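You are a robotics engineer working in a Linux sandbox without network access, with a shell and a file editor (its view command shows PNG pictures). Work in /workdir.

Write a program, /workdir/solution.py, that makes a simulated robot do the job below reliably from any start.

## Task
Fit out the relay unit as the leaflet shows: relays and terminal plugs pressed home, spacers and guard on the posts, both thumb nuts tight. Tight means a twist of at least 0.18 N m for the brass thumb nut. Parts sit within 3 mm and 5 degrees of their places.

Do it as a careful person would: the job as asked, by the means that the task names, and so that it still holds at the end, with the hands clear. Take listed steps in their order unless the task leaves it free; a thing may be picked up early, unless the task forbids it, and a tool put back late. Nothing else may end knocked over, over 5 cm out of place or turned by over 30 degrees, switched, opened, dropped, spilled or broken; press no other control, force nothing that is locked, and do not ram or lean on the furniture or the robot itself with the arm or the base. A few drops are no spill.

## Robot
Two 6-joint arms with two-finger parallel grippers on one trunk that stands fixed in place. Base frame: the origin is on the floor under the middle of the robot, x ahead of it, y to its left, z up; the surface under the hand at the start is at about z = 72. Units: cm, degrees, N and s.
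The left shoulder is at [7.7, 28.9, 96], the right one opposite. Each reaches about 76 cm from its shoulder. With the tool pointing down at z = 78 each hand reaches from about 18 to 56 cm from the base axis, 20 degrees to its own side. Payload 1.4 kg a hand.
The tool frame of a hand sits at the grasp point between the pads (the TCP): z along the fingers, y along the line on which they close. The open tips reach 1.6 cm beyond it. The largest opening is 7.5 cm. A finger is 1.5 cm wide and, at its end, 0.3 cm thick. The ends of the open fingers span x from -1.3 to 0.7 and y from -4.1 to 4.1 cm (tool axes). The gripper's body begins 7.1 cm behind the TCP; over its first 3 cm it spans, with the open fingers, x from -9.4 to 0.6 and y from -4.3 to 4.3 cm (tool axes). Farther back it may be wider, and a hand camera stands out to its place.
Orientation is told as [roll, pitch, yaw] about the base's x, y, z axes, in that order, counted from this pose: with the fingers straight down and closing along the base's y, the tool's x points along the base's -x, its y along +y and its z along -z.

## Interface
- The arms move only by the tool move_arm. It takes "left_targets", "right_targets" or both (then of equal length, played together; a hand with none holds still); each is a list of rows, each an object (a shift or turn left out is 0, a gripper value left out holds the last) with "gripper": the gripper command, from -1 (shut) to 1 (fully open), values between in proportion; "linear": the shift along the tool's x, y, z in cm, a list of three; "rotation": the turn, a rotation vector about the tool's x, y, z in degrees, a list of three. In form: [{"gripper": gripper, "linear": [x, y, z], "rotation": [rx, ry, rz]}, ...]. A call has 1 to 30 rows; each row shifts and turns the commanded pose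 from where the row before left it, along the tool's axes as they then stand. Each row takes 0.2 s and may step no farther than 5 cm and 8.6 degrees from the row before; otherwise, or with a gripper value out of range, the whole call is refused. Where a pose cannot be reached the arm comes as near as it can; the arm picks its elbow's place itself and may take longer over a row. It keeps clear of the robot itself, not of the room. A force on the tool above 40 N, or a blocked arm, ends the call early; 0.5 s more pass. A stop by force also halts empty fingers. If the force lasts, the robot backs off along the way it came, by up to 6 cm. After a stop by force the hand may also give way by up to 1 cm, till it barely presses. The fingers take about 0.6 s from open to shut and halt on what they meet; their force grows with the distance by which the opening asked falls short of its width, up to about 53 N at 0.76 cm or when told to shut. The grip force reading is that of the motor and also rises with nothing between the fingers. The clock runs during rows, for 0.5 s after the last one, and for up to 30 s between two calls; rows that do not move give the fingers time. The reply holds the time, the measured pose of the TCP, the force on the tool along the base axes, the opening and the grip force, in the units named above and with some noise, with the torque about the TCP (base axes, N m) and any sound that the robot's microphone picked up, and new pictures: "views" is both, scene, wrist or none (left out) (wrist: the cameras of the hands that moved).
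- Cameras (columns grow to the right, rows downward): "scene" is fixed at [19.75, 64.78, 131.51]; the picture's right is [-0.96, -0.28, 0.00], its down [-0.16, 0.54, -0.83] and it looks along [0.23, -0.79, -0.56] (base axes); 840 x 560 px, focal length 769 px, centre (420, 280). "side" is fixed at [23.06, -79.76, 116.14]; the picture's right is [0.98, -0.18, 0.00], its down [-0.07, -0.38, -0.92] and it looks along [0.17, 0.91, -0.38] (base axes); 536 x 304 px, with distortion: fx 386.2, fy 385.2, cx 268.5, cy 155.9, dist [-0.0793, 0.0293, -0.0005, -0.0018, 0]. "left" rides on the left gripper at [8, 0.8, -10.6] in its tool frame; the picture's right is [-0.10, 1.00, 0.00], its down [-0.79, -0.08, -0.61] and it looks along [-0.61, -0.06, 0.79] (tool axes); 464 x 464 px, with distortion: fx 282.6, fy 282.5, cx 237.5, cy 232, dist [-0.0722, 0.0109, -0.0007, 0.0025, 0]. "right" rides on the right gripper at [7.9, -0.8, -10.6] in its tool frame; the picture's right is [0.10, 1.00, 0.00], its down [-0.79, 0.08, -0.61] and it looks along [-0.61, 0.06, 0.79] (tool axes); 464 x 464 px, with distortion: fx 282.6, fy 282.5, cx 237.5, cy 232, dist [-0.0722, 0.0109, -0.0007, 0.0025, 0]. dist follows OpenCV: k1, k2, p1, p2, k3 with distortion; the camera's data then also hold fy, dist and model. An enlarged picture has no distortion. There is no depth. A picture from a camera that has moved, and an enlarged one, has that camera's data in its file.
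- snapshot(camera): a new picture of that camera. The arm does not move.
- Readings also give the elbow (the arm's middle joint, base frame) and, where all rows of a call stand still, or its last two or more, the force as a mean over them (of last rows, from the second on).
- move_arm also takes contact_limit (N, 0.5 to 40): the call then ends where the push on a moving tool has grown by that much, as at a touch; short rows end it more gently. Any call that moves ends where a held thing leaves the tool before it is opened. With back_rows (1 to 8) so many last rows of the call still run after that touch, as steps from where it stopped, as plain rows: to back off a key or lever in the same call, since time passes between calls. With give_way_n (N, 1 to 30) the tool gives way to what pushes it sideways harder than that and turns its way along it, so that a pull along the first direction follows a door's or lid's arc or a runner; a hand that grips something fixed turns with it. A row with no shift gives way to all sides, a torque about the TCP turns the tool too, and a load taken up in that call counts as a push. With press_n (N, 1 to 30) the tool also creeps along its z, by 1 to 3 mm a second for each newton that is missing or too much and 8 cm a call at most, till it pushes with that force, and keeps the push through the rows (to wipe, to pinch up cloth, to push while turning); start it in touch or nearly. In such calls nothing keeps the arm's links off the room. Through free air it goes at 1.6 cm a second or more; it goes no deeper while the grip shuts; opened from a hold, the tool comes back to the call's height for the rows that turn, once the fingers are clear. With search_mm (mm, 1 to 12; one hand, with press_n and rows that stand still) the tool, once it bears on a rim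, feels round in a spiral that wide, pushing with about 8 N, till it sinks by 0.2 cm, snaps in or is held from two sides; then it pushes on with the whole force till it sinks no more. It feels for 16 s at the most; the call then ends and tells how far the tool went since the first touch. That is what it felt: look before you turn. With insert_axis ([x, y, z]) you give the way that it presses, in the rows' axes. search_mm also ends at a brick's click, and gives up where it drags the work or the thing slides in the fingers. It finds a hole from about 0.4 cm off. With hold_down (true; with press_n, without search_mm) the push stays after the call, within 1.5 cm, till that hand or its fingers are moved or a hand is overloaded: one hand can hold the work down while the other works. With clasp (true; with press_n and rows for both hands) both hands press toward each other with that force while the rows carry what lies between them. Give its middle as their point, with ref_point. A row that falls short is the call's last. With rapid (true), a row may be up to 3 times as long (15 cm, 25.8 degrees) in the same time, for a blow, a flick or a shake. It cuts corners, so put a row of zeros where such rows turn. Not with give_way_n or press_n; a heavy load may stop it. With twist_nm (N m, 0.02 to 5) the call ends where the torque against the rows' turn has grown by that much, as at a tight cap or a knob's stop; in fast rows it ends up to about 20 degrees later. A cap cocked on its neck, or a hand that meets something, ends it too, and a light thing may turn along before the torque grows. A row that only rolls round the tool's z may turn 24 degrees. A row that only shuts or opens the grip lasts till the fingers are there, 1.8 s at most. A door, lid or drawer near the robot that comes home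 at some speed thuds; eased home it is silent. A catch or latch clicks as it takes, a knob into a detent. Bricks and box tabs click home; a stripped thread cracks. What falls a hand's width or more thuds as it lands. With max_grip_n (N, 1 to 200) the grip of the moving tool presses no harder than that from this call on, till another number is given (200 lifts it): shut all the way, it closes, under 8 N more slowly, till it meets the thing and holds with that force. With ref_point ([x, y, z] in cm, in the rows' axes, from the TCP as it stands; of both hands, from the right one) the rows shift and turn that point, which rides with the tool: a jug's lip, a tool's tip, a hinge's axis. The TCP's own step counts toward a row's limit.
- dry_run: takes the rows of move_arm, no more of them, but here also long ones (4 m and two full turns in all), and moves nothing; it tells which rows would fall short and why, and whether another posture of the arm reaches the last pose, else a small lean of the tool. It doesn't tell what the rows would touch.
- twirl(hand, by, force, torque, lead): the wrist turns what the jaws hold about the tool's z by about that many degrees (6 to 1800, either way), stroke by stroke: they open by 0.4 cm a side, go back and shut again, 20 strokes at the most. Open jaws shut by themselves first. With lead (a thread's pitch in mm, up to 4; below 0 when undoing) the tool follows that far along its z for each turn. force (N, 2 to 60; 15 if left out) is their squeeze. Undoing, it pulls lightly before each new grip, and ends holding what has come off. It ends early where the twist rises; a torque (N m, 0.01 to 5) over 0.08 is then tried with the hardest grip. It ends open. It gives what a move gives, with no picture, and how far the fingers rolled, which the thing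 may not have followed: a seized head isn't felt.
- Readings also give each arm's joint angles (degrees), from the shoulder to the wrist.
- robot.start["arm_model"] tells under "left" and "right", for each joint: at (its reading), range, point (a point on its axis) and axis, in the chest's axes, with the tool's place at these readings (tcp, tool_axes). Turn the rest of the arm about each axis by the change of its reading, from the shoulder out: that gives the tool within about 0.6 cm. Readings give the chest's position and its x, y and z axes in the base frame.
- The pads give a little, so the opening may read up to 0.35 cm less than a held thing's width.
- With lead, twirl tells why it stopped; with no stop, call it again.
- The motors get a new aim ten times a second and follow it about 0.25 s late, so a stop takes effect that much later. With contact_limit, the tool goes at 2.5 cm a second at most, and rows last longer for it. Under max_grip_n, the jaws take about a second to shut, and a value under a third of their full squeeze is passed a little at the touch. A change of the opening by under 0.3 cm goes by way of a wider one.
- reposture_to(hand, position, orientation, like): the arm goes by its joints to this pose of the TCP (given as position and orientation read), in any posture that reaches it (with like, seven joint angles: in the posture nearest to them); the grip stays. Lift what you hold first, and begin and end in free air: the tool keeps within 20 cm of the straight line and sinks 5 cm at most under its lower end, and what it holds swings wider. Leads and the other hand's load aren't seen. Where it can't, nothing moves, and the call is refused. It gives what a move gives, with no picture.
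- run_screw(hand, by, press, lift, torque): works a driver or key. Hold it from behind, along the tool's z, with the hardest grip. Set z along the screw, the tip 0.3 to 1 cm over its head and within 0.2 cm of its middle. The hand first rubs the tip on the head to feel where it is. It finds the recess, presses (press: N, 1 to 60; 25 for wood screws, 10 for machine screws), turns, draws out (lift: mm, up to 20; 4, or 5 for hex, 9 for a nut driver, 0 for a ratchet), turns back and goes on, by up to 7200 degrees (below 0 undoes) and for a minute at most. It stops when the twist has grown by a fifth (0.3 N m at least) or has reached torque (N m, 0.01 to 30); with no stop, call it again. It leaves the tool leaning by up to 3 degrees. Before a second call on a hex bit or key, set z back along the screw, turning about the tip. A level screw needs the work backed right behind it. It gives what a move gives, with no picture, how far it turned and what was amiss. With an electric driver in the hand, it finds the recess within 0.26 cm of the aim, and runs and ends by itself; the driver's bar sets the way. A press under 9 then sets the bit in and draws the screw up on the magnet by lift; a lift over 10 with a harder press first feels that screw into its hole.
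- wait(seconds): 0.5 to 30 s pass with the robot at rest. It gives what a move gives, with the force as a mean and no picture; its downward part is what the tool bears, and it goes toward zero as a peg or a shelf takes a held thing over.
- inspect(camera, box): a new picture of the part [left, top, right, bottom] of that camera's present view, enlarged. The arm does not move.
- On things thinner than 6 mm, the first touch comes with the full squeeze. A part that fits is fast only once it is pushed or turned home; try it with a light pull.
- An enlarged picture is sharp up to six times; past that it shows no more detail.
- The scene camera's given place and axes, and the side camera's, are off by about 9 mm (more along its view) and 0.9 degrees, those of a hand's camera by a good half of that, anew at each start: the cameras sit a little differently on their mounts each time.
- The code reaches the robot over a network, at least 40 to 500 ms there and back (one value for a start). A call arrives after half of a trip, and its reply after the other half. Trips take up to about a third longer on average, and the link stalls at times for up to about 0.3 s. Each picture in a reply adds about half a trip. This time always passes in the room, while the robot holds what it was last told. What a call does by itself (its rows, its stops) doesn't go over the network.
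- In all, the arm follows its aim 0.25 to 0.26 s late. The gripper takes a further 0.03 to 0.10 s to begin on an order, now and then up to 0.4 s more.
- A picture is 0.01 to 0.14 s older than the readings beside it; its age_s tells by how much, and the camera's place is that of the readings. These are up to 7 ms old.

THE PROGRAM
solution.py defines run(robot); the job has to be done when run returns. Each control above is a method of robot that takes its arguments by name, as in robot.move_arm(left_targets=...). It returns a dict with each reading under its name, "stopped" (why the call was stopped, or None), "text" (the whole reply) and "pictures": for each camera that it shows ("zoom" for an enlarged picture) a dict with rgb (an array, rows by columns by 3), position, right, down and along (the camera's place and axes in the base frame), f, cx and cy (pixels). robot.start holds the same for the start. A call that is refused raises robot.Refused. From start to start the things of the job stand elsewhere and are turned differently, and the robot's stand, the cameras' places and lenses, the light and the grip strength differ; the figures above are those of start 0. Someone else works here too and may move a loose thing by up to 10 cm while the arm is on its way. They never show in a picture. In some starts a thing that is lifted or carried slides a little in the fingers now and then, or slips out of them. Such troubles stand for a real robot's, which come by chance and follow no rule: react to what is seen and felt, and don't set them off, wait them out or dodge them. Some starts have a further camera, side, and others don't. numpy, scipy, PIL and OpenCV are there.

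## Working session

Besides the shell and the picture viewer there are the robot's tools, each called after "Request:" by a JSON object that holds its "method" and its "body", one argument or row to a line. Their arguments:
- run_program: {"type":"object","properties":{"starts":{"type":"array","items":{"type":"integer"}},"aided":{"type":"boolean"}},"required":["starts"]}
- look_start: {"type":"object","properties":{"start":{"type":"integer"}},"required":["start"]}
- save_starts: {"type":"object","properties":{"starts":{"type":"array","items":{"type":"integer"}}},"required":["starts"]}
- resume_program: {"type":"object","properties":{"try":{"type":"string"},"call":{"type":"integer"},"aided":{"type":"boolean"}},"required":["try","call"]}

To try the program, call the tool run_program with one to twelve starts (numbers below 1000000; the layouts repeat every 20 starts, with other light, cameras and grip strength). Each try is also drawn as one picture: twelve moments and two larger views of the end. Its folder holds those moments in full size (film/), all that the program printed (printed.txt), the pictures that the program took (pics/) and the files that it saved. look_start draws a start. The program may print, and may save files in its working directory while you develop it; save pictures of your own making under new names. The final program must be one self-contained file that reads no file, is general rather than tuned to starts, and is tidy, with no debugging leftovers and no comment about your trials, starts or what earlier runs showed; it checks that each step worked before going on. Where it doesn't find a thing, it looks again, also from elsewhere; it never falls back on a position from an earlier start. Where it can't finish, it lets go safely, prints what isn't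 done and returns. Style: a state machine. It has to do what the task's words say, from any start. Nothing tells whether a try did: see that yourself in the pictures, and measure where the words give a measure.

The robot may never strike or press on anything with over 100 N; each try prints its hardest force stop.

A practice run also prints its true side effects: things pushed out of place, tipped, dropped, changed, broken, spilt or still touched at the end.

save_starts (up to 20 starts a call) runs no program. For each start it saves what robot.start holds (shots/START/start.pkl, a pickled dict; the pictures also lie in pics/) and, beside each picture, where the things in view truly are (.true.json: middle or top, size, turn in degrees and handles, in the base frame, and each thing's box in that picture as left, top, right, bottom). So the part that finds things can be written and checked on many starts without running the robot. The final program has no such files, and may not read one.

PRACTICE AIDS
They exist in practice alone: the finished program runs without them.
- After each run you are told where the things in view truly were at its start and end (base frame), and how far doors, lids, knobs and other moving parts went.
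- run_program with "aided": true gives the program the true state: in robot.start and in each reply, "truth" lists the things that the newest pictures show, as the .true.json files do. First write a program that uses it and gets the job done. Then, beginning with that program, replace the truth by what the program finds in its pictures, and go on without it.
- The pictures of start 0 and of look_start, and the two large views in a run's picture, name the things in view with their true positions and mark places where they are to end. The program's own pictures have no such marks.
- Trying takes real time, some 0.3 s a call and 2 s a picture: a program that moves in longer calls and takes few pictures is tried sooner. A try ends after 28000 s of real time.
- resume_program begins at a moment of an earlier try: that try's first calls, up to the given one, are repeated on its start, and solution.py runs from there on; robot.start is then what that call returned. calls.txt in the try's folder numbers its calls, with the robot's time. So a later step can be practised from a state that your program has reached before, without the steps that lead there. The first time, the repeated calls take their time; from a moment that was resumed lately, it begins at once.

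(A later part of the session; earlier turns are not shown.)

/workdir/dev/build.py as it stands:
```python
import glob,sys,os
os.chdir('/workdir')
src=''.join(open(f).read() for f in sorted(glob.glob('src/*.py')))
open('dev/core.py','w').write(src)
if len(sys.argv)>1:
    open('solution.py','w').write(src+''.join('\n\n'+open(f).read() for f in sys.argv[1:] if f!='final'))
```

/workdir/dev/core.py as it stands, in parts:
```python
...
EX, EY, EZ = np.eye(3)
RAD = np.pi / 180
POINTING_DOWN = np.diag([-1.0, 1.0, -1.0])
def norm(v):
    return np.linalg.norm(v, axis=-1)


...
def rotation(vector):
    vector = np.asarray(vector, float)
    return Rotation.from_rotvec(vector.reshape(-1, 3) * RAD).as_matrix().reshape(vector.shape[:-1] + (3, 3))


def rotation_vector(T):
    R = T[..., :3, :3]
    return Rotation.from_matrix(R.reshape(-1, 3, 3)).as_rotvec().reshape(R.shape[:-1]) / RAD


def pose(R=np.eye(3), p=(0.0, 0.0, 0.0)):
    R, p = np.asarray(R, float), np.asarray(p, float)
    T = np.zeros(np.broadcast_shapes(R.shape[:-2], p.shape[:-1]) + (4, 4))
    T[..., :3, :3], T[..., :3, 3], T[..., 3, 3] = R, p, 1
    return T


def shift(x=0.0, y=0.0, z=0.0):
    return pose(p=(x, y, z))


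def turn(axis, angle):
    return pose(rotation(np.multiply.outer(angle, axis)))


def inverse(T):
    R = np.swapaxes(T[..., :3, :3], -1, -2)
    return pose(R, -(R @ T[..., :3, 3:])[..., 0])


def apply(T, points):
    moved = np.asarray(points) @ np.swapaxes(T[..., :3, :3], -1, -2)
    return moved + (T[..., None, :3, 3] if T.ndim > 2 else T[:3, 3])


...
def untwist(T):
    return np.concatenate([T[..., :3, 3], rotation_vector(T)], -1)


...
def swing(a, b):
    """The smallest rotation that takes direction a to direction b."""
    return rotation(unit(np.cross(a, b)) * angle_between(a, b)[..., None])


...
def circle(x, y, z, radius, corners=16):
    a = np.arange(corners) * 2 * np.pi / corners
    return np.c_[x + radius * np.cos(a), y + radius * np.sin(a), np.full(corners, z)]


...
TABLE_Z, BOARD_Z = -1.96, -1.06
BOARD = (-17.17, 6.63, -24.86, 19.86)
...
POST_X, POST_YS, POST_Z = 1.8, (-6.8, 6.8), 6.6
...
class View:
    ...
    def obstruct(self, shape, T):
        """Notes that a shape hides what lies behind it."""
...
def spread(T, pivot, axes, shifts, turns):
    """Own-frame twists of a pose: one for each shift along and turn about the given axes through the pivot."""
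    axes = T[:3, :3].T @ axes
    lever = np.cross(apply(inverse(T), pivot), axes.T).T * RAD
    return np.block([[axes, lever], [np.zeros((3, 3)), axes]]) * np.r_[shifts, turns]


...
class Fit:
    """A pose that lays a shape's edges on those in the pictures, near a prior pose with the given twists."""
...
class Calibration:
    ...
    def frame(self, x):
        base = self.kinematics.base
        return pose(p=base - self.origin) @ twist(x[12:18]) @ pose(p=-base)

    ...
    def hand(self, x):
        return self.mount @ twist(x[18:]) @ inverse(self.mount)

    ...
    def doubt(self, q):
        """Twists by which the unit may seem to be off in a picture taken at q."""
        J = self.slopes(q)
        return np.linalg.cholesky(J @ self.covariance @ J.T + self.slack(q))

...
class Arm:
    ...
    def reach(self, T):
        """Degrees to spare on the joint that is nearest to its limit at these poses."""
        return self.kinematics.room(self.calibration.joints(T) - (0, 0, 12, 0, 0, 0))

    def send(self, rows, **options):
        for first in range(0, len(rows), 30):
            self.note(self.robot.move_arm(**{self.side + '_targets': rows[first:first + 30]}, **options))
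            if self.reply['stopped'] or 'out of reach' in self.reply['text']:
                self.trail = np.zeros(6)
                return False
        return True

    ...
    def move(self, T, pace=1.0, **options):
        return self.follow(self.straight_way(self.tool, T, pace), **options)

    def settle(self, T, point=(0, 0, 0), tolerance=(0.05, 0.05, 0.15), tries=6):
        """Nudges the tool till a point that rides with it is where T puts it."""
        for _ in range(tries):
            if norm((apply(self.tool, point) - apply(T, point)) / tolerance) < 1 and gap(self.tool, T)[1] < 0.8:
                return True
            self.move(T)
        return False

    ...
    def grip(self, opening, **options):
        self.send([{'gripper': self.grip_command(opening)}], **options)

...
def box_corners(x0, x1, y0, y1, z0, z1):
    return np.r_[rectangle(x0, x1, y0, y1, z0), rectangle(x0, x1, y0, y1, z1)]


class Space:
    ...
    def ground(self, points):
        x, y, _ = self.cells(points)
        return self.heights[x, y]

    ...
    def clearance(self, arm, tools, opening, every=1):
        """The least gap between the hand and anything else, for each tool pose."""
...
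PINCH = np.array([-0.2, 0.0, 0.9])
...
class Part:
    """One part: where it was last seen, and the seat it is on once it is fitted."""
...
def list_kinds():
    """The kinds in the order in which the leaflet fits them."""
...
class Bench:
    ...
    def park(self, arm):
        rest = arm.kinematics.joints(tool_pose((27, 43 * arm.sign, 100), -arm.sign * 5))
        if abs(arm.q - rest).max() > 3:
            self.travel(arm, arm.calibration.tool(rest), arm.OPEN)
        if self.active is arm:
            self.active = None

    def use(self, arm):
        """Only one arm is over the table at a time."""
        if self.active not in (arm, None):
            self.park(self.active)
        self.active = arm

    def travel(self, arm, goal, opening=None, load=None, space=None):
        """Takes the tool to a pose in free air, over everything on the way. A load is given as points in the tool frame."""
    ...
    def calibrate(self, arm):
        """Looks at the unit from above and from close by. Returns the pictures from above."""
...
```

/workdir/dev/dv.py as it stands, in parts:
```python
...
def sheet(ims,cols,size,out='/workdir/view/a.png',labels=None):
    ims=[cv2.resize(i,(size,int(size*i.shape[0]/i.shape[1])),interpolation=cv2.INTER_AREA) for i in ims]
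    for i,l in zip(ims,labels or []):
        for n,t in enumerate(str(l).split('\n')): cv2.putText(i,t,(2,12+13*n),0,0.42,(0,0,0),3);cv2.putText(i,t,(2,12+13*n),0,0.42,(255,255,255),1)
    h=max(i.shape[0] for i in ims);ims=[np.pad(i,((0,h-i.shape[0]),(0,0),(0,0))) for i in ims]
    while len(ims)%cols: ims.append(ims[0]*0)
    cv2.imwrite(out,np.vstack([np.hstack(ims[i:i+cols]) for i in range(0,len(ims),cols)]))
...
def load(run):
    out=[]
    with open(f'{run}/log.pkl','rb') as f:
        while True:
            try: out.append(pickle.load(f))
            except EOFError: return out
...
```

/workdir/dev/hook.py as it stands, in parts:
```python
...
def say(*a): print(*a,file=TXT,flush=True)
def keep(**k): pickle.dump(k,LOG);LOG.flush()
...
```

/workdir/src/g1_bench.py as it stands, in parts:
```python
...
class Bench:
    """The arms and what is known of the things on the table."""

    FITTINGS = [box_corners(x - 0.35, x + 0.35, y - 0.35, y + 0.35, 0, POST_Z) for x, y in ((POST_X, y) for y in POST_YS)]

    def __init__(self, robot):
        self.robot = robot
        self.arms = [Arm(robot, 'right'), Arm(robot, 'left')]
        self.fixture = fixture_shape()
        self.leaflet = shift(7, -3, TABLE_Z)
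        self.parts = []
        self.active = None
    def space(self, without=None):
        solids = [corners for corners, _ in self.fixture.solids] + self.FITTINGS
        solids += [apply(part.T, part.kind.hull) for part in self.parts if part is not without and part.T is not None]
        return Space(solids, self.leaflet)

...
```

View /workdir/view/a.png

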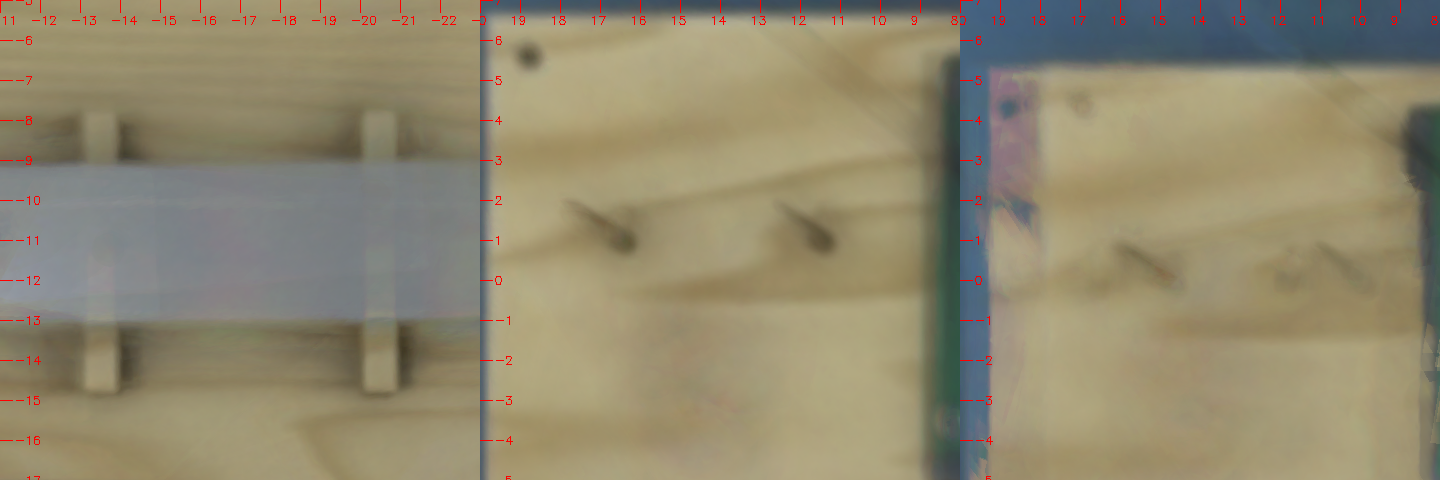

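```bash
cd /workdir; python3 - <<'E'
s=open('src/g1_bench.py').read()
a=s.index("    FITTINGS = ");b=s.index("\n",a)
s=s[:a]+'''    POSTS = [box_corners(POST_X - 0.3, POST_X + 0.3, y - 0.3, y + 0.3, 0, POST_Z) for y in POST_YS]
    PEGS = [box_corners(0.7, 1.3, y - 0.3, y + 0.3, BOARD_Z, 1.5) for y in (11.45, 16.45)]
    GUARD_RESTS = [box_corners(-14.8, -7.8, y - 0.45, y + 0.45, BOARD_Z, 0.15) for y in (-13.5, -20.5)]'''+s[b:]
s=s.replace("+ self.FITTINGS","+ self.POSTS + self.PEGS + self.GUARD_RESTS")
open('src/g1_bench.py','w').write(s)
E
cat > src/h_plan.py <<'E'


# ------------------------------------------------------------------ planning

class Planner:
    """Chooses the arm and the grasp for a part, and the put-downs that turn it till it can be fitted."""

    GAP = 0.9
    LIFT = 3.0
    PUT_DOWN = 4.0

    def __init__(self, bench, part, seats):
        self.bench, self.part, self.kind = bench, part, part.kind
        self.space = bench.space(part)
        self.seats = np.concatenate([seat @ turn(EZ, self.kind.yaws) for seat in seats])
        self.stations = self.values = None

    def cost(self, arm, poses, grasps, widths, lift=LIFT, seating=False):
        """How awkward it is to hold the part at each pose with each grasp."""
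        down = -np.einsum('pj,gj->pg', poses[:, 2, :3], grasps[:, :3, 2])
        level = abs(np.einsum('pj,gj->pg', poses[:, 2, :3], grasps[:, :3, 1]))
        p, g = np.nonzero((down > 0.45) & (level < 0.7))
        tools = poses[p] @ grasps[g]
        room = np.minimum(arm.reach(tools), arm.reach(shift(z=lift) @ tools))
        room[(tools[:, 1, 3] + arm.calibration.origin[1]) * arm.sign < -17] = 0
        p, g, tools, room = (a[room > 2.5] for a in (p, g, tools, room))
        clear = np.zeros(len(p))
        for width in np.unique(widths[g].round(1)):
            same = np.flatnonzero(widths[g].round(1) == width)
            for batch in np.array_split(same, len(same) // 500 + 1):
                clear[batch] = np.minimum(*(self.space.clearance(arm, tools[batch], width + gap) for gap in (0, self.GAP)))
        lean = np.arcsin(tools[:, 2, 0]) / RAD
        costs = np.full(down.shape, np.inf)
        costs[p, g] = np.where(clear < 0.1, np.inf, 8 / room + 0.05 / (clear ** 2 + 0.01) + 3 * level[p, g] ** 2
                               + (((lean + 25) / 22) ** 2 if seating else ((lean + 10) / 40) ** 2))
        return costs

    def seat_cost(self, arm, grasps, widths):
        return self.cost(arm, self.seats, grasps, widths, self.kind.entry + 1.5, True)

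    def spots(self):
        """The clearest places on the board within each arm's easy reach."""
        x0, x1, y0, y1 = BOARD
        grid = np.array([(x, y, BOARD_Z) for x in np.arange(x0 + 3, x1 - 3, 1.0) for y in np.arange(y0 + 3, y1 - 3, 1.0)])
        rings = np.concatenate([circle(0, 0, 0, r, 8 * r) for r in range(1, 8)])
        around = grid[:, None] + rings
        above_board = self.space.ground(around) - BOARD_Z
        distance = np.broadcast_to(norm(rings), above_board.shape)
        free = np.where(above_board > 0.25, distance, 8).min(1)
        reaches = [abs(norm((grid + arm.calibration.origin - arm.kinematics.base)[:, :2]) - 40) for arm in self.bench.arms]
        merits = [free - 0.15 * reach for reach in reaches + [np.maximum(*reaches)]]
        return np.unique([grid[np.where(free > 2.5, merit, merit - 20).argmax()] for merit in merits], axis=0)

    def explore(self):
        """Finds, for every way to put the part down, the cost of fitting it from there."""
        kind, arms = self.kind, self.bench.arms
        lying = np.concatenate([turn(EZ, yaw) @ kind.rests for yaw in range(0, 360, 30)])
        lying[:, :2, 3] -= (lying @ np.r_[kind.shape.centre, 1])[:, :2]
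        self.stations = np.concatenate([pose(p=spot) @ lying for spot in self.spots()])
        self.holding = np.hstack([self.cost(arm, self.stations, kind.grasps, kind.widths) for arm in arms])
        self.values = np.full(len(self.stations), np.inf)
        for _ in range(3):
            self.values = (self.holding + self.onward()).min(1) + self.PUT_DOWN

    def onward(self):
        """For each arm's grasps, the cost of the rest of the way."""
        if self.values is None:
            return self.direct + np.tile(self.kind.grasp_costs, 2)
        return np.minimum(self.direct, (self.holding + self.values[:, None]).min(0)) + np.tile(self.kind.grasp_costs, 2)

    def first_grasp(self):
        """The arm, the grasp and its width to pick the part up with; None where there is no way."""
        kind, arms = self.kind, self.bench.arms
        self.direct = np.hstack([self.seat_cost(arm, kind.grasps, kind.widths).min(0) for arm in arms])
        here = np.hstack([self.cost(arm, self.part.T[None], kind.grasps, kind.widths)[0] for arm in arms])
        if (here + self.onward()).min() > here.min() + self.direct.min() + self.PUT_DOWN + 2:
            self.explore()
        total = here + self.onward()
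        side, g = divmod(total.argmin(), len(kind.grasps))
        self.total = total.min()
        return (arms[side], kind.grasps[g], kind.widths[g]) if np.isfinite(self.total) else None

    def destination(self, arm, grasp, width):
        """Where to take the part in this grasp, and whether that is a seat."""
        grasps, widths = grasp[None], np.array([width])
        seating = self.seat_cost(arm, grasps, widths)[:, 0]
        if self.values is None and seating.min() > self.direct.min() + self.PUT_DOWN + 4:
            self.explore()
        if self.values is not None:
            parking = self.cost(arm, self.stations, grasps, widths)[:, 0] + self.values
            if parking.min() < seating.min():
                return self.stations[parking.argmin()], False
        return (self.seats[seating.argmin()], True) if np.isfinite(seating.min()) else (None, False)
E
python3 dev/build.py; cat > dev/truth.py <<'E'
def truth_things(n):
    import json,glob
    out={}
    for f in glob.glob(f'/workdir/shots/{n%20}/pics/*.true.json'):
        d=json.load(open(f))
        for t in [v for v in d.values() if isinstance(v,list) and v and isinstance(v[0],dict)][0]: out[t['name'],tuple(t['centre'])]=t
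    return list(out.values())
KNAME={'yellow relay':'relay','orange terminal plug':'orange plug','green terminal plug':'green plug','blue terminal plug':'blue plug','white spacer':'spacer','relay guard':'guard','brass thumb nut':'nut'}
def truth_parts(things,kinds):
    U=[t for t in things if t['name']=='relay unit'][0]['centre'];O=np.array([U[0],U[1],73.96]);K={k.name:k for k in kinds};out=[]
    for t in things:
        if t['name'] in KNAME:
            k=K[KNAME[t['name']]];R=rotation(EZ*(t['yaw']+90))@rotation(EY*t['tilt']);c=k.shape.centre if k.name!='guard' else np.array([0,0,-.25])
            p=Part(k,pose(R,np.array(t['centre'])-O-R@c));p.tilt=t['tilt'];out.append(p)
    lf=[t for t in things if 'leaflet' in t['name']][0]
    return O,out,pose(p=np.r_[np.array(lf['centre'][:2])-O[:2],TABLE_Z])@turn(EZ,lf['yaw']+90)@shift(x=-6.8)
E
cat > dev/t16.py <<'E'
from dv import *
exec(open('truth.py').read())
import sys
kinds=list_kinds();print([len(k.grasps) for k in kinds])
class R: pass
def lean(T): return -np.arcsin(T[2,0])/RAD
def yaw(T): return np.arctan2(-T[0,1],T[1,1])/RAD
for n in map(int,sys.argv[1:]):
    r=R();r.start=pickle.load(open(f'../shots/{n}/start.pkl','rb'));b=Bench(r);O,b.parts,b.leaflet=truth_parts(truth_things(n),kinds)
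    for a in b.arms: a.calibration.origin=O
    print('layout',n)
    for k in kinds:
        for seat in k.seats:
            p=[p for p in b.parts if p.kind is k and p.seat is None][0];t=time.time();s=f'{k.name} {p.centre} tilt {p.tilt}:'
            for it in range(4):
                pl=Planner(b,p,[seat]);g=pl.first_grasp()
                if g is None: s+=' NONE';break
                T,fin=pl.destination(*g);A,B=p.T@g[1],T@g[1];s+=f' | {pl.total:.1f} {g[0].side[0]} w{g[2]:.1f} ({yaw(A):.0f},{lean(A):.0f})->({yaw(B):.0f},{lean(B):.0f})';p.T=T
                if fin: break
                s+=f' at {T[:2,3]}'
            p.T=p.seat=seat;print(s,'%.1fs'%(time.time()-t))
E
cd dev; python3 t16.py 0 8
```

```text
[864, 648, 648, 648, 2592, 216, 1296]
layout 0
relay [-9.90 10.80 1.04] tilt 0: | 3.0 l w2.7 (74,30)->(-90,30) 0.1s
relay [-8.10 21.60 0.14] tilt 0: | 5.1 l w2.1 (13,10)->(-60,10) at [-7.17 16.14] | 0.7 l w2.7 (30,30)->(-90,30) 1.6s
relay [1.30 -17.40 1.04] tilt 0: | 0.9 r w2.7 (59,30)->(90,30) 0.1s
orange plug [-18.50 -21.70 -0.96] tilt 0: | 6.1 r w1.5 (13,0)->(-60,0) at [-0.17 -15.86] | 1.0 r w2.0 (30,20)->(-0,20) 1.5s
green plug [3.50 -28.10 -0.96] tilt 0: | 0.9 r w2.9 (29,20)->(-0,20) 0.1s
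blue plug [-16.80 -9.80 -0.06] tilt 0: | 3.4 r w3.8 (153,10)->(-0,10) 0.1s
spacer [8.70 18.10 0.44] tilt 0: | 2.2 l w1.4 (-2,40)->(-90,40) 0.7s
spacer [-19.80 4.20 -1.36] tilt 90: | 10.7 l w1.4 (-2,-0)->(-120,-0) at [-15.40 10.02] | 4.9 l w1.4 (60,-40)->(-90,50) 3.4s
guard [-11.20 -17.00 1.04] tilt 0: | 0.9 r w3.8 (91,30)->(90,30) 0.1s
nut [-13.10 3.70 -0.46] tilt 0: | 1.7 r w2.6 (42,20)->(30,20) 0.4s
nut [-5.70 -22.10 -0.46] tilt 0: | 2.6 r w2.6 (-22,30)->(45,30) 0.4s
layout 8
relay [1.40 14.40 1.04] tilt 0: | 3.3 l w2.7 (41,50)->(-90,50) 0.1s
relay [-12.40 -4.20 1.04] tilt 0: | 1.0 r w2.1 (50,30)->(-0,30) 0.1s
relay [-8.50 7.50 1.04] tilt 0: | 1.6 l w2.7 (6,40)->(-90,40) 0.1s
orange plug [-11.10 1.40 -0.06] tilt 0: | 0.9 l w2.0 (6,20)->(-0,20) 0.1s
green plug [0.00 -25.90 -0.36] tilt 26: | 1.8 r w1.5 (-39,27)->(90,30) 0.1s
blue plug [-19.60 -12.30 -1.26] tilt 90: | 10.0 r w3.8 (-4,10)->(30,10) at [-13.30 -1.36] | 4.6 l w3.8 (-150,-40)->(-0,50) 1.9s
spacer [-5.50 -14.80 1.34] tilt 0: | 2.2 r w1.4 (9,40)->(90,40) 0.5s
spacer [-8.00 21.30 0.44] tilt 0: | 2.3 l w1.4 (-47,40)->(-90,40) 0.5s
guard [-11.20 -17.00 1.04] tilt 0: | 2.4 r w3.8 (91,40)->(90,40) 0.1s
nut [7.70 -16.30 -1.16] tilt 19: NONE 0.3s
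nut [-15.50 14.10 -0.46] tilt 0: | 2.0 l w2.6 (-67,20)->(-30,20) 0.3s
```

```bash
cd /workdir; cat > src/i_hands.py <<'E'


# ------------------------------------------------------------ handling parts

class Hold:
    """One arm handling one part, from the grasp to the release."""

    SQUEEZE = 30

    def __init__(self, bench, arm, part, grasp, width):
        self.bench, self.arm, self.part, self.kind, self.grasp, self.width = bench, arm, part, part.kind, grasp, width
        self.space = bench.space(part)
        self.drift = np.eye(4)

    @property
    def pose(self):
        """Where the held part is."""
        return self.drift @ self.arm.tool @ inverse(self.grasp)

    def tool_for(self, T):
        return inverse(self.drift) @ T @ self.grasp

    def above(self, tool, opening, least):
        """A pose over a tool pose at which the hand is well clear of everything."""
        poses = pose(p=np.outer(least + np.arange(0, 6, 0.5), EZ)) @ tool
        merit = np.minimum(self.space.clearance(self.arm, poses, opening), 0.8) + np.minimum(self.arm.reach(poses) - 2, 0)
        return poses[merit.argmax()]

    def look(self, point=None, radius=None):
        view = self.arm.look(point, radius)
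        for other in self.bench.parts:
            if other is not self.part:
                view.obstruct(other.kind.shape, other.T)
        return view

    def pick(self):
        arm, part, bench = self.arm, self.part, self.bench
        bench.use(arm)
        bench.travel(arm, self.above(part.T @ self.grasp, arm.OPEN, Planner.LIFT), arm.OPEN)
        view = self.look(part.centre, self.kind.shape.radius + 1)
        view.obstruct(bench.fixture, np.eye(4))
        fit = refit(self.kind.shape, [view], part.T, spread(part.T, part.centre, np.eye(3), (0.3, 0.3, 0.12), (1.5, 1.5, 5)))
        say('pick fit', untwist(inverse(part.T) @ fit.T), 'sup %.2f match %.2f' % (fit.support, fit.match), 'pic', view.n)
        part.T = fit.T
        goal = self.tool_for(part.T)
        arm.grip(self.width + Planner.GAP)
        depth = apply(part.T, self.kind.hull)[:, 2].max() - apply(goal, (0, 0, 1.6))[2]
        arm.move(shift(z=depth + 0.5) @ goal)
        arm.settle(shift(z=depth + 0.5) @ goal, tolerance=(0.12, 0.12, 0.3))
        arm.move(goal, 0.5)
        arm.settle(goal, tolerance=(0.1, 0.1, 0.1))
        say('at grasp', untwist(inverse(goal) @ arm.tool))
        arm.grip(0, max_grip_n=self.SQUEEZE)
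        say('closed', arm.width, self.width, arm.reply[arm.side + '_finger_force'])
        self.grasp = inverse(part.T) @ arm.tool
        inside = inverse(self.grasp)
        centre = apply(inside, self.kind.shape.centre)
        self.grasp = inverse(shift(y=-centre[1]) @ pose(p=centre) @ pose(swing(self.closing(inside), EY)) @ pose(p=-centre) @ inside)
        arm.move(shift(z=Planner.LIFT) @ arm.tool, 0.8)
        self.check()

    def closing(self, inside):
        """The part's axis that the fingers close along, in the tool frame."""
        axes = self.kind.grasps[:, :3, 1] @ inside[:3, :3].T
        return axes[axes[:, 1].argmax()]

    def check(self):
        arm = self.arm
        centre = apply(arm.tool @ inverse(self.grasp), self.kind.shape.centre)
        view = self.look(centre, self.kind.shape.radius + 0.8)
        self.refit([view])

    def refit(self, views):
        tool = views[0].T @ inverse(self.arm.calibration.mount)
        T = tool @ inverse(self.grasp)
        twists = spread(T, apply(tool, PINCH), tool[:3, :3], (0.12, 0.06, 0.12), (0.7, 2.5, 0.7))
        fit = refit(self.kind.shape, views, T, twists)
        say('in hand', untwist(inverse(tool) @ fit.T @ self.grasp), 'sup %.2f match %.2f' % (fit.support, fit.match), 'pic', views[0].n)
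        self.grasp = inverse(fit.T) @ tool
        return fit

    def carry(self, T):
        """Takes the part to a pose just clear of the work."""
        load = apply(inverse(self.grasp), self.kind.hull)
        self.bench.travel(self.arm, self.above(self.tool_for(T), self.width, 1.2), load=load, space=self.space)
        self.arm.move(self.tool_for(T), 0.5)

    def measure(self, seat):
        """Sees where the unit and the held part are relative to the hand."""
        arm, bench = self.arm, self.bench
        centre = apply(arm.tool @ inverse(self.grasp), self.kind.shape.centre)
        views = [self.look(), self.look(centre - EZ * 0.6, self.kind.shape.radius + 1.2)]
        covers = [view.cover.copy() for view in views]
        for view in views:
            view.obstruct(self.kind.shape, arm.tool @ inverse(self.grasp))
        fit = Fit(bench.fixture, views, inverse(self.drift), np.eye(4), arm.calibration.doubt(arm.q) * 1.5, (10, 6, 4, 3, 2.5))
        self.drift = inverse(fit.T)
        say('unit', apply(self.drift, centre) - centre, rotation_vector(self.drift), 'sup %.2f seen %d' % (fit.support, fit.seen))
        for view, cover in zip(views, covers):
            view.T, view.cover = self.drift @ view.T, cover
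            view.obstruct(bench.fixture, np.eye(4))
        self.refit(views[1:])
E
cat > dev/exp2.py <<'E'
def scene(b,arm,point,r=3.5):
    p=b.robot.start['pictures']['scene'];T=pose(np.array([p['right'],p['down'],p['along']]).T,p['position'])
    X=apply(inverse(T),point+arm.calibration.origin);u=X[:2]/X[2]*p['f']+(p['cx'],p['cy']);h=r/X[2]*p['f']+18
    z=b.robot.inspect(camera='scene',box=[int(u[0]-h*1.5),int(u[1]-h),int(u[0]+h*1.5),int(u[1]+h)])['pictures']['zoom']
    keep(kind='scene',n=NPIC[0],png=cv2.imencode('.png',z['rgb'])[1]);say('scene pic',NPIC[0]);NPIC[0]+=1
def st(arm): return f"F {np.array(arm.reply[arm.side+'_ft_force'])} w {arm.width} | {arm.reply['stopped']} | "+' '.join(l for l in arm.reply['text'].split('\n') if not l.startswith(('left_','right_','chest','clock','truth')))[:400]
def run(robot):
    import os
    n=int(os.getcwd().split('start')[-1])
    keep(kind='start',start={k:v for k,v in robot.start.items() if k!='pictures'})
    b=Bench(robot);kinds=list_kinds();O,b.parts,b.leaflet=truth_parts(truth_things(n),kinds)
    for arm in b.arms[::-1]: b.park(arm)
    for arm in b.arms: b.calibrate(arm)
    for k in kinds[:4]:
      for seat in k.seats:
        for p in [p for p in b.parts if p.kind is k and p.seat is None and p.tilt==0]:
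            pl=Planner(b,p,[seat]);g=pl.first_grasp()
            if g and pl.destination(*g)[1]: break
        else: continue
        arm=g[0];say('\n====',k.name,arm.side,'width',g[2],'tool at seat',rotation_vector(seat@g[1]@pose(POINTING_DOWN)))
        h=Hold(b,arm,p,g[1],g[2]);h.pick()
        hover=shift(z=k.entry+0.3)@seat;h.carry(hover)
        for it in range(3):
            h.measure(seat);e=untwist(inverse(hover)@h.pose);say('error',e)
            if norm(e[:2])<0.04 and norm(e[3:])<1: break
            for j in range(5):
                arm.move(h.tool_for(hover));e=untwist(inverse(hover)@h.pose);say('   nudge',e)
                if norm(e[:2])<0.035: break
        scene(b,arm,seat[:3,3])
        for z in(k.entry-0.1,k.entry-0.4,0,-0.3,-0.7):
            arm.move(h.tool_for(shift(z=z)@seat),0.15);say('down',z,untwist(inverse(seat)@h.pose),st(arm))
        h.measure(seat);say('seen',untwist(inverse(seat)@h.pose));scene(b,arm,seat[:3,3])
        axis=(arm.kinematics.tool(arm.q)[:3,:3].T@-EZ).tolist()
        arm.send([{}]*5,press_n=20,insert_axis=axis,search_mm=2);say('press',untwist(inverse(seat)@h.pose),st(arm))
        h.measure(seat);say('seen',untwist(inverse(seat)@h.pose));scene(b,arm,seat[:3,3])
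        arm.grip(h.width+0.9);arm.move(shift(z=5)@arm.tool);h.look(seat[:3,3]+EZ,3.5)
        p.T=p.seat=seat
E
cat > dev/show.py <<'E'
from dv import *
import sys
run=glob.glob('../runs/'+sys.argv[1])[0];want=[]
for a in sys.argv[2].split(','):
    want+=list(range(int(a.split('-')[0]),int(a.split('-')[-1])+1))
P={l['n']:l for l in load(run) if 'png' in l};want=[n for n in want if n in P]
cols=int(sys.argv[3]) if len(sys.argv)>3 else min(4,len(want));size=int(sys.argv[4]) if len(sys.argv)>4 else 400
sheet([cv2.imdecode(P[n]['png'],1)[:,:,::-1].copy() for n in want],cols,size,labels=want)
E
python3 dev/build.py dev/hook.py dev/truth.py dev/exp2.py
```

```text
(no output)
```

Request:
{"method": "run_program", "body": {
  "starts": [0,2]
}}

```text
start 0: the program ran to its end; ended at 437 s after 311 calls; force stops 0; side effects: none; picture: runs/011_start0/film.png
truly, at the start (base frame, cm): white spacer middle [57.4, 17.8, 74.4], turned -32.0 degrees; white spacer middle [28.9, 3.9, 72.6], turned 88.0 degrees; relay guard middle [37.5, -17.3, 74.6], turned -89.0 degrees; yellow relay middle [38.8, 10.5, 75.0], turned 74.0 degrees; yellow relay middle [40.6, 21.3, 74.1], turned 103.0 degrees; yellow relay middle [50.0, -17.7, 75.0], turned -121.0 degrees; orange terminal plug middle [30.2, -22.0, 73.0], turned 13.0 degrees; green terminal plug middle [52.2, -28.4, 73.0], turned -61.0 degrees; blue terminal plug middle [31.9, -10.1, 73.9], turned 63.0 degrees; brass thumb nut middle [35.6, 3.4, 73.5], turned -18.0 degrees; brass thumb nut middle [43.0, -22.4, 73.5], turned 68.0 degrees; relay unit middle [48.7, -0.3, 76.7], turned -90.0 degrees; relay unit leaflet middle [66.9, -2.8, 86.5], turned -90.0 degrees
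truly, at the end (base frame, cm): white spacer middle [57.4, 17.8, 74.4], turned -32.0 degrees; white spacer middle [28.9, 3.9, 72.6], turned 88.0 degrees; relay guard middle [37.5, -17.3, 74.6], turned -89.0 degrees; yellow relay middle [48.7, -7.2, 75.1], turned 76.0 degrees; yellow relay middle [50.4, -0.3, 76.5], turned -90.0 degrees; yellow relay middle [50.4, 3.4, 76.5], turned -90.0 degrees; orange terminal plug middle [45.8, 4.7, 75.1], turned -90.0 degrees; green terminal plug middle [46.9, 0.0, 75.1], turned -79.0 degrees; blue terminal plug middle [45.8, -4.9, 75.2], turned -92.0 degrees; brass thumb nut middle [35.6, 3.4, 73.5], turned -18.0 degrees; brass thumb nut middle [43.0, -22.4, 73.5], turned 68.0 degrees; relay unit middle [48.6, -0.3, 76.7], turned -90.0 degrees; relay unit leaflet middle [66.9, -2.8, 86.5], turned -90.0 degrees

start 2: the program ran to its end; ended at 352 s after 253 calls; force stops 0; side effects: none; picture: runs/011_start2/film.png
truly, at the start (base frame, cm): white spacer middle [34.9, 5.1, 75.3], turned 121.0 degrees; white spacer middle [38.0, 11.5, 75.3], turned -117.0 degrees; relay guard middle [32.8, -16.1, 74.3], turned -92.0 degrees; yellow relay middle [33.9, 0.6, 75.0], turned 132.0 degrees; yellow relay middle [41.9, 7.5, 75.0], turned 68.0 degrees; yellow relay middle [27.3, 9.1, 75.0], turned 95.0 degrees; orange terminal plug middle [46.3, 7.6, 73.9], turned 108.0 degrees; green terminal plug middle [33.2, 12.0, 73.9], turned 16.0 degrees; blue terminal plug middle [25.2, -19.1, 73.0], turned -94.0 degrees; brass thumb nut middle [59.2, -30.6, 72.6], turned 12.0 degrees; brass thumb nut middle [27.5, -0.6, 73.5], turned -134.0 degrees; relay unit middle [43.7, -5.3, 76.7], turned -90.0 degrees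; relay unit leaflet middle [62.0, -4.6, 86.5], turned -89.0 degrees
truly, at the end (base frame, cm): white spacer middle [34.9, 5.1, 75.3], turned 121.0 degrees; white spacer middle [38.0, 11.5, 75.3], turned -117.0 degrees; relay guard middle [32.8, -16.1, 74.3], turned -92.0 degrees; yellow relay middle [45.4, -9.0, 76.5], turned -90.0 degrees; yellow relay middle [45.4, -5.3, 76.5], turned -90.0 degrees; yellow relay middle [45.4, -1.6, 76.6], turned -90.0 degrees; orange terminal plug middle [46.3, 7.6, 73.9], turned 108.0 degrees; green terminal plug middle [40.8, -4.8, 75.1], turned -90.0 degrees; blue terminal plug middle [40.8, -9.9, 75.1], turned -90.0 degrees; brass thumb nut middle [59.2, -30.6, 72.6], turned 12.0 degrees; brass thumb nut middle [27.5, -0.6, 73.5], turned -134.0 degrees; relay unit middle [43.7, -5.3, 76.7], turned -90.0 degrees; relay unit leaflet middle [62.0, -4.6, 86.5], turned -89.0 degrees
```

```bash
cd /workdir; sed -n '/====/,$p' runs/011_start0/out.txt | cut -c1-330 | head -130
```

```text
==== relay left width 2.7 tool at seat [-23.51 -23.51 -87.75]
pick fit [-0.29 -0.33 -0.26 -0.90 -0.14 0.13] sup 0.45 match 0.80 pic 14
at grasp [-0.01 0.02 0.09 -0.06 0.02 -0.02]
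closed 2.63 2.7 30.7
in hand [0.05 -0.00 -0.20 -0.20 1.71 -0.12] sup 0.50 match 0.69 pic 15
unit [-0.02 0.03 0.24] [-0.09 -0.48 -0.01] sup 0.73 seen 710
in hand [0.04 -0.00 -0.04 -0.15 0.80 -0.08] sup 0.47 match 0.64 pic 17
error [0.01 0.19 0.23 0.86 -0.73 0.15]
   nudge [-0.03 0.12 -0.30 -0.29 0.20 0.08]
   nudge [-0.06 -0.04 -0.13 -0.07 0.45 -0.06]
   nudge [-0.02 -0.02 -0.11 0.21 0.18 0.01]
unit [-0.06 0.17 0.21] [-0.08 -0.57 0.06] sup 0.73 seen 731
in hand [0.05 0.02 -0.08 0.04 -0.67 -0.10] sup 0.54 match 0.65 pic 19
error [-0.04 0.17 -0.09 -0.44 0.18 0.14]
   nudge [0.04 0.03 -0.16 0.04 -0.18 0.07]
   nudge [0.07 -0.08 0.01 -0.02 0.16 -0.34]
   nudge [0.02 0.01 -0.24 -0.06 -0.08 0.31]
unit [-0.07 0.26 0.21] [-0.11 -0.95 0.24] sup 0.76 seen 718
in hand [0.01 -0.00 -0.01 -0.07 -0.47 0.19] sup 0.50 match 0.67 pic 21
error [0.02 0.10 -0.23 -0.56 -0.62 0.37]
   nudge [-0.10 0.08 -0.12 0.08 -0.06 -0.04]
   nudge [-0.33 0.32 -0.31 0.61 1.13 0.08]
   nudge [-0.13 -0.01 -0.26 -0.02 0.04 -0.00]
   nudge [0.40 -0.15 0.44 -0.34 -0.45 0.09]
   nudge [-0.24 -0.00 -0.09 0.09 0.21 0.00]
scene pic 22
down 0.6 [0.22 -0.03 0.82 -0.13 -0.21 0.14] F [-11.00 7.00 0.80] w 2.63 | None | left joints allow a turn about the tool's z of: [60.0, -10.0]
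down 0.29999999999999993 [0.19 -0.13 0.65 -0.23 -0.47 -0.31] F [-2.90 1.60 0.20] w 2.63 | None | left joints allow a turn about the tool's z of: [60.0, -10.0]
down 0 [-0.01 -0.17 0.68 -0.43 -0.54 -0.27] F [7.60 -3.90 1.70] w 2.63 | None | left joints allow a turn about the tool's z of: [60.0, -10.0]
down -0.3 [0.17 -0.20 0.64 -0.55 -0.61 0.27] F [-0.80 1.50 2.50] w 2.63 | None | left joints allow a turn about the tool's z of: [60.0, -10.0]
down -0.7 [0.25 -0.23 0.52 -0.83 -0.16 0.21] F [-9.60 5.00 7.90] w 2.63 | None | left joints allow a turn about the tool's z of: [60.0, -10.0]
unit [-0.05 0.11 0.33] [-0.08 -0.34 0.18] sup 0.71 seen 646
in hand [-0.01 -0.00 0.01 0.12 0.04 0.06] sup 0.48 match 0.65 pic 24
seen [0.24 -0.38 0.64 -0.76 0.52 0.03]
scene pic 25
press [0.26 -0.29 0.60 -6.39 -4.13 -1.68] F [-5.60 2.50 10.70] w 2.63 | None | left joints allow a turn about the tool's z of: [60.0, -180.0] the left tool went since the first touch: [0.04, -0.04, 0.05]
unit [-0.03 -0.10 0.15] [-0.13 0.01 0.09] sup 0.29 seen 670
in hand [-0.03 -0.00 0.03 0.51 0.43 -0.24] sup 0.47 match 0.60 pic 27
seen [0.24 -0.52 0.40 -6.00 -3.23 -1.84]
scene pic 28

==== relay left width 2.7 tool at seat [-7.85 7.85 89.75]
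pick fit [-0.19 0.05 -0.10 0.86 -0.60 0.30] sup 0.66 match 0.64 pic 30
at grasp [-0.03 -0.04 0.05 0.08 -0.02 -0.20]
closed 2.63 2.7 31.3
in hand [-0.07 -0.03 0.12 -0.47 0.60 -0.22] sup 0.70 match 0.75 pic 31
unit [-0.02 0.13 0.20] [-0.16 -0.32 0.02] sup 0.73 seen 696
in hand [0.01 0.00 -0.02 0.51 -0.21 0.12] sup 0.56 match 0.72 pic 33
error [-0.21 -0.05 -0.13 -0.14 -0.56 -0.25]
   nudge [-0.13 0.09 -0.32 -0.21 0.24 0.20]
   nudge [-0.08 -0.11 -0.08 0.01 0.33 -0.10]
   nudge [0.02 -0.04 -0.09 -0.02 -0.06 0.07]
   nudge [0.03 0.14 -0.23 0.29 0.11 0.15]
   nudge [0.02 0.04 -0.07 0.09 -0.08 -0.23]
unit [-0.10 0.15 0.16] [-0.05 -0.22 0.04] sup 0.72 seen 706
in hand [0.01 0.00 -0.00 0.28 -0.46 0.15] sup 0.60 match 0.72 pic 35
error [-0.04 0.09 -0.11 0.66 -0.28 -0.32]
   nudge [0.15 0.01 0.14 -0.24 -0.11 0.12]
   nudge [0.06 -0.06 0.04 0.15 -0.33 -0.12]
   nudge [-0.04 0.09 -0.08 -0.13 0.17 0.17]
   nudge [-0.05 0.04 0.05 0.27 0.15 0.09]
   nudge [0.02 -0.18 0.28 -0.32 -0.02 -0.40]
unit [-0.09 0.14 0.16] [-0.10 -0.23 -0.05] sup 0.72 seen 711
in hand [0.01 0.00 -0.01 -0.05 -0.03 0.03] sup 0.54 match 0.71 pic 37
error [0.03 -0.19 0.29 -0.35 0.02 -0.52]
   nudge [0.04 0.04 -0.09 -0.06 0.00 -0.11]
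   nudge [-0.04 -0.01 -0.11 -0.07 0.00 -0.11]
   nudge [-0.07 0.03 -0.20 0.04 0.09 -0.12]
   nudge [-0.02 -0.03 0.04 -0.07 0.11 0.07]
scene pic 38
down 0.6 [0.01 0.02 0.71 0.22 -0.10 0.12] F [-1.90 0.50 -0.20] w 2.63 | None | left joints allow a turn about the tool's z of: [30.0, 0.0]
down 0.29999999999999993 [0.05 0.07 0.61 0.23 0.09 0.09] F [-6.00 3.30 1.60] w 2.63 | None | left joints allow a turn about the tool's z of: [30.0, 0.0]
down 0 [0.07 0.08 0.51 0.13 -0.01 0.00] F [-0.30 0.20 2.60] w 2.63 | None | left joints allow a turn about the tool's z of: [30.0, 0.0]
down -0.3 [-0.04 -0.04 0.42 -0.75 0.14 -0.16] F [-0.10 1.00 6.20] w 2.63 | None | left joints allow a turn about the tool's z of: [30.0, 0.0]
down -0.7 [-0.05 -0.04 0.26 -0.77 -0.05 -0.02] F [2.60 1.10 8.50] w 2.63 | None | left joints allow a turn about the tool's z of: [30.0, 0.0]
unit [0.01 0.21 0.29] [-0.19 -0.20 0.02] sup 0.69 seen 682
in hand [0.01 0.00 -0.00 -0.01 -0.15 -0.02] sup 0.58 match 0.72 pic 40
seen [0.04 0.04 0.40 -0.72 -0.01 0.05]
scene pic 41
press [0.05 0.03 0.14 -1.08 0.49 -0.06] F [3.80 -2.40 -2.10] w 2.63 | stopped in row 5 (left hand): it sank and bears again, or is held from two sides; the commanded pose is now the measured one | left joints allow a turn about the tool's z of: [30.0, 0.0] the left tool went since the first touch: [0.03, 0.0, -0.36] heard: snap 
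unit [0.00 0.20 0.19] [-0.03 -0.22 0.03] sup 0.66 seen 675
in hand [0.00 -0.00 -0.00 0.23 -0.01 0.26] sup 0.59 match 0.72 pic 43
seen [0.06 0.03 0.04 -0.91 0.21 -0.26]
scene pic 44

==== relay right width 2.7 tool at seat [23.51 -23.51 87.75]
pick fit [-0.06 0.14 -0.35 0.16 0.39 0.52] sup 0.72 match 0.80 pic 46
at grasp [-0.05 0.00 0.01 0.16 0.05 -0.04]
closed 2.64 2.7 30.9
in hand [-0.14 -0.03 -0.11 -0.15 0.69 0.41] sup 0.61 match 0.62 pic 47
unit [-0.08 0.27 0.14] [0.25 0.09 0.10] sup 0.81 seen 520
in hand [0.10 -0.00 -0.09 -0.30 -0.68 0.26] sup 0.53 match 0.57 pic 49
error [-0.05 0.19 0.17 0.89 0.36 0.02]
   nudge [-0.09 0.23 -0.08 0.10 0.06 0.29]
   nudge [0.08 0.01 0.02 0.11 0.06 0.08]
   nudge [-0.03 0.07 -0.07 -0.00 0.14 0.13]
   nudge [-0.02 0.01 -0.07 0.41 -0.36 -0.06]
unit [-0.11 0.16 0.05] [0.28 -0.27 -0.00] sup 0.86 seen 539
in hand [0.02 -0.00 -0.02 -0.03 -0.34 0.00] sup 0.52 match 0.49 pic 51
error [-0.04 -0.11 -0.15 0.78 -0.70 -0.14]
   nudge [0.14 0.03 0.56 -0.14 -0.64 -0.17]
   nudge [0.15 -0.09 0.11 -0.25 -0.21 -0.23]
   nudge [-0.06 0.11 -0.05 -0.05 -0.04 0.15]
   nudge [0.04 -0.12 0.10 -0.15 0.14 -0.05]
   nudge [0.03 0.10 -0.04 0.05 -0.12 0.01]
unit [-0.01 0.02 0.03] [0.29 -0.28 -0.07] sup 0.86 seen 526
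in hand [0.03 -0.01 0.01 0.26 -1.22 0.51] sup 0.63 match 0.57 pic 53
error [0.13 -0.00 -0.08 1.30 -0.09 -0.61]
   nudge [0.02 0.14 0.02 0.40 0.05 0.18]
   nudge [-0.01 0.03 -0.11 -0.00 0.02 -0.01]
scene pic 54
down 0.6 [-0.06 0.02 0.68 -0.11 -0.07 -0.35] F [-7.30 -6.10 0.70] w 2.63 | None | right joints allow a turn about the tool's z of: [180.0, -60.0]
down 0.29999999999999993 [0.06 -0.11 0.68 0.10 -0.06 -0.45] F [-1.10 0.00 3.00] w 2.63 | None | right joints allow a turn about the tool's z of: [180.0, -60.0]
down 0 [-0.01 0.04 0.58 -0.22 0.28 -0.37] F [-6.70 -4.70 3.40] w 2.63 | None | right joints allow a turn about the tool's z of: [180.0, -60.0]
down -0.3 [-0.04 0.05 0.50 0.19 0.21 -0.02] F [-3.50 -4.70 8.40] w 2.63 | None | right joints allow a turn about the tool's z of: [180.0, -60.0]
down -0.7 [-0.01 0.03 0.33 0.61 -0.21 -0.15] F [-1.10 -0.80 10.50] w 2.63 | None | right joints allow a turn about the tool's z of: [180.0, -60.0]
unit [0.02 0.01 0.28] [0.36 -0.34 -0.23] sup 0.82 seen 518
in hand [0.00 0.01 -0.01 -0.17 0.23 0.03] sup 0.49 match 0.49 pic 56
seen [0.00 0.01 0.59 0.44 -0.12 -0.26]
scene pic 57
press [-0.04 -0.01 0.22 1.30 0.88 -0.95] F [0.10 0.80 -1.30] w 2.63 | stopped in row 5 (right hand): it sank and bears again, or is held from two sides; the commanded pose is now the measured one | right joints allow a turn about the tool's z of: [180.0, -60.0] the right tool went since the first touch: [0.03, -0.05, -0.58] hear
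unit [0.06 0.01 0.10] [0.17 -0.37 -0.31] sup 0.81 seen 535
in hand [-0.01 -0.01 -0.00 -0.26 -0.14 0.34] sup 0.55 match 0.30 pic 59
seen [-0.02 -0.01 0.05 1.25 1.25 -1.20]
scene pic 60

==== orange plug right width 2.05 tool at seat [0.00 -10.00 0.00]
pick fit [-0.03 -0.44 -0.20 -0.23 -0.80 0.14] sup 0.77 match 0.57 pic 62
at grasp [-0.01 0.08 -0.06 -0.22 0.30 0.01]
closed 1.98 2.05 31.7
```

```bash
cd /workdir/dev; python3 show.py 011_start0 14,15,16,17,22,25,27,28,32,33,38,44 4 420
```

```text
(no output)
```

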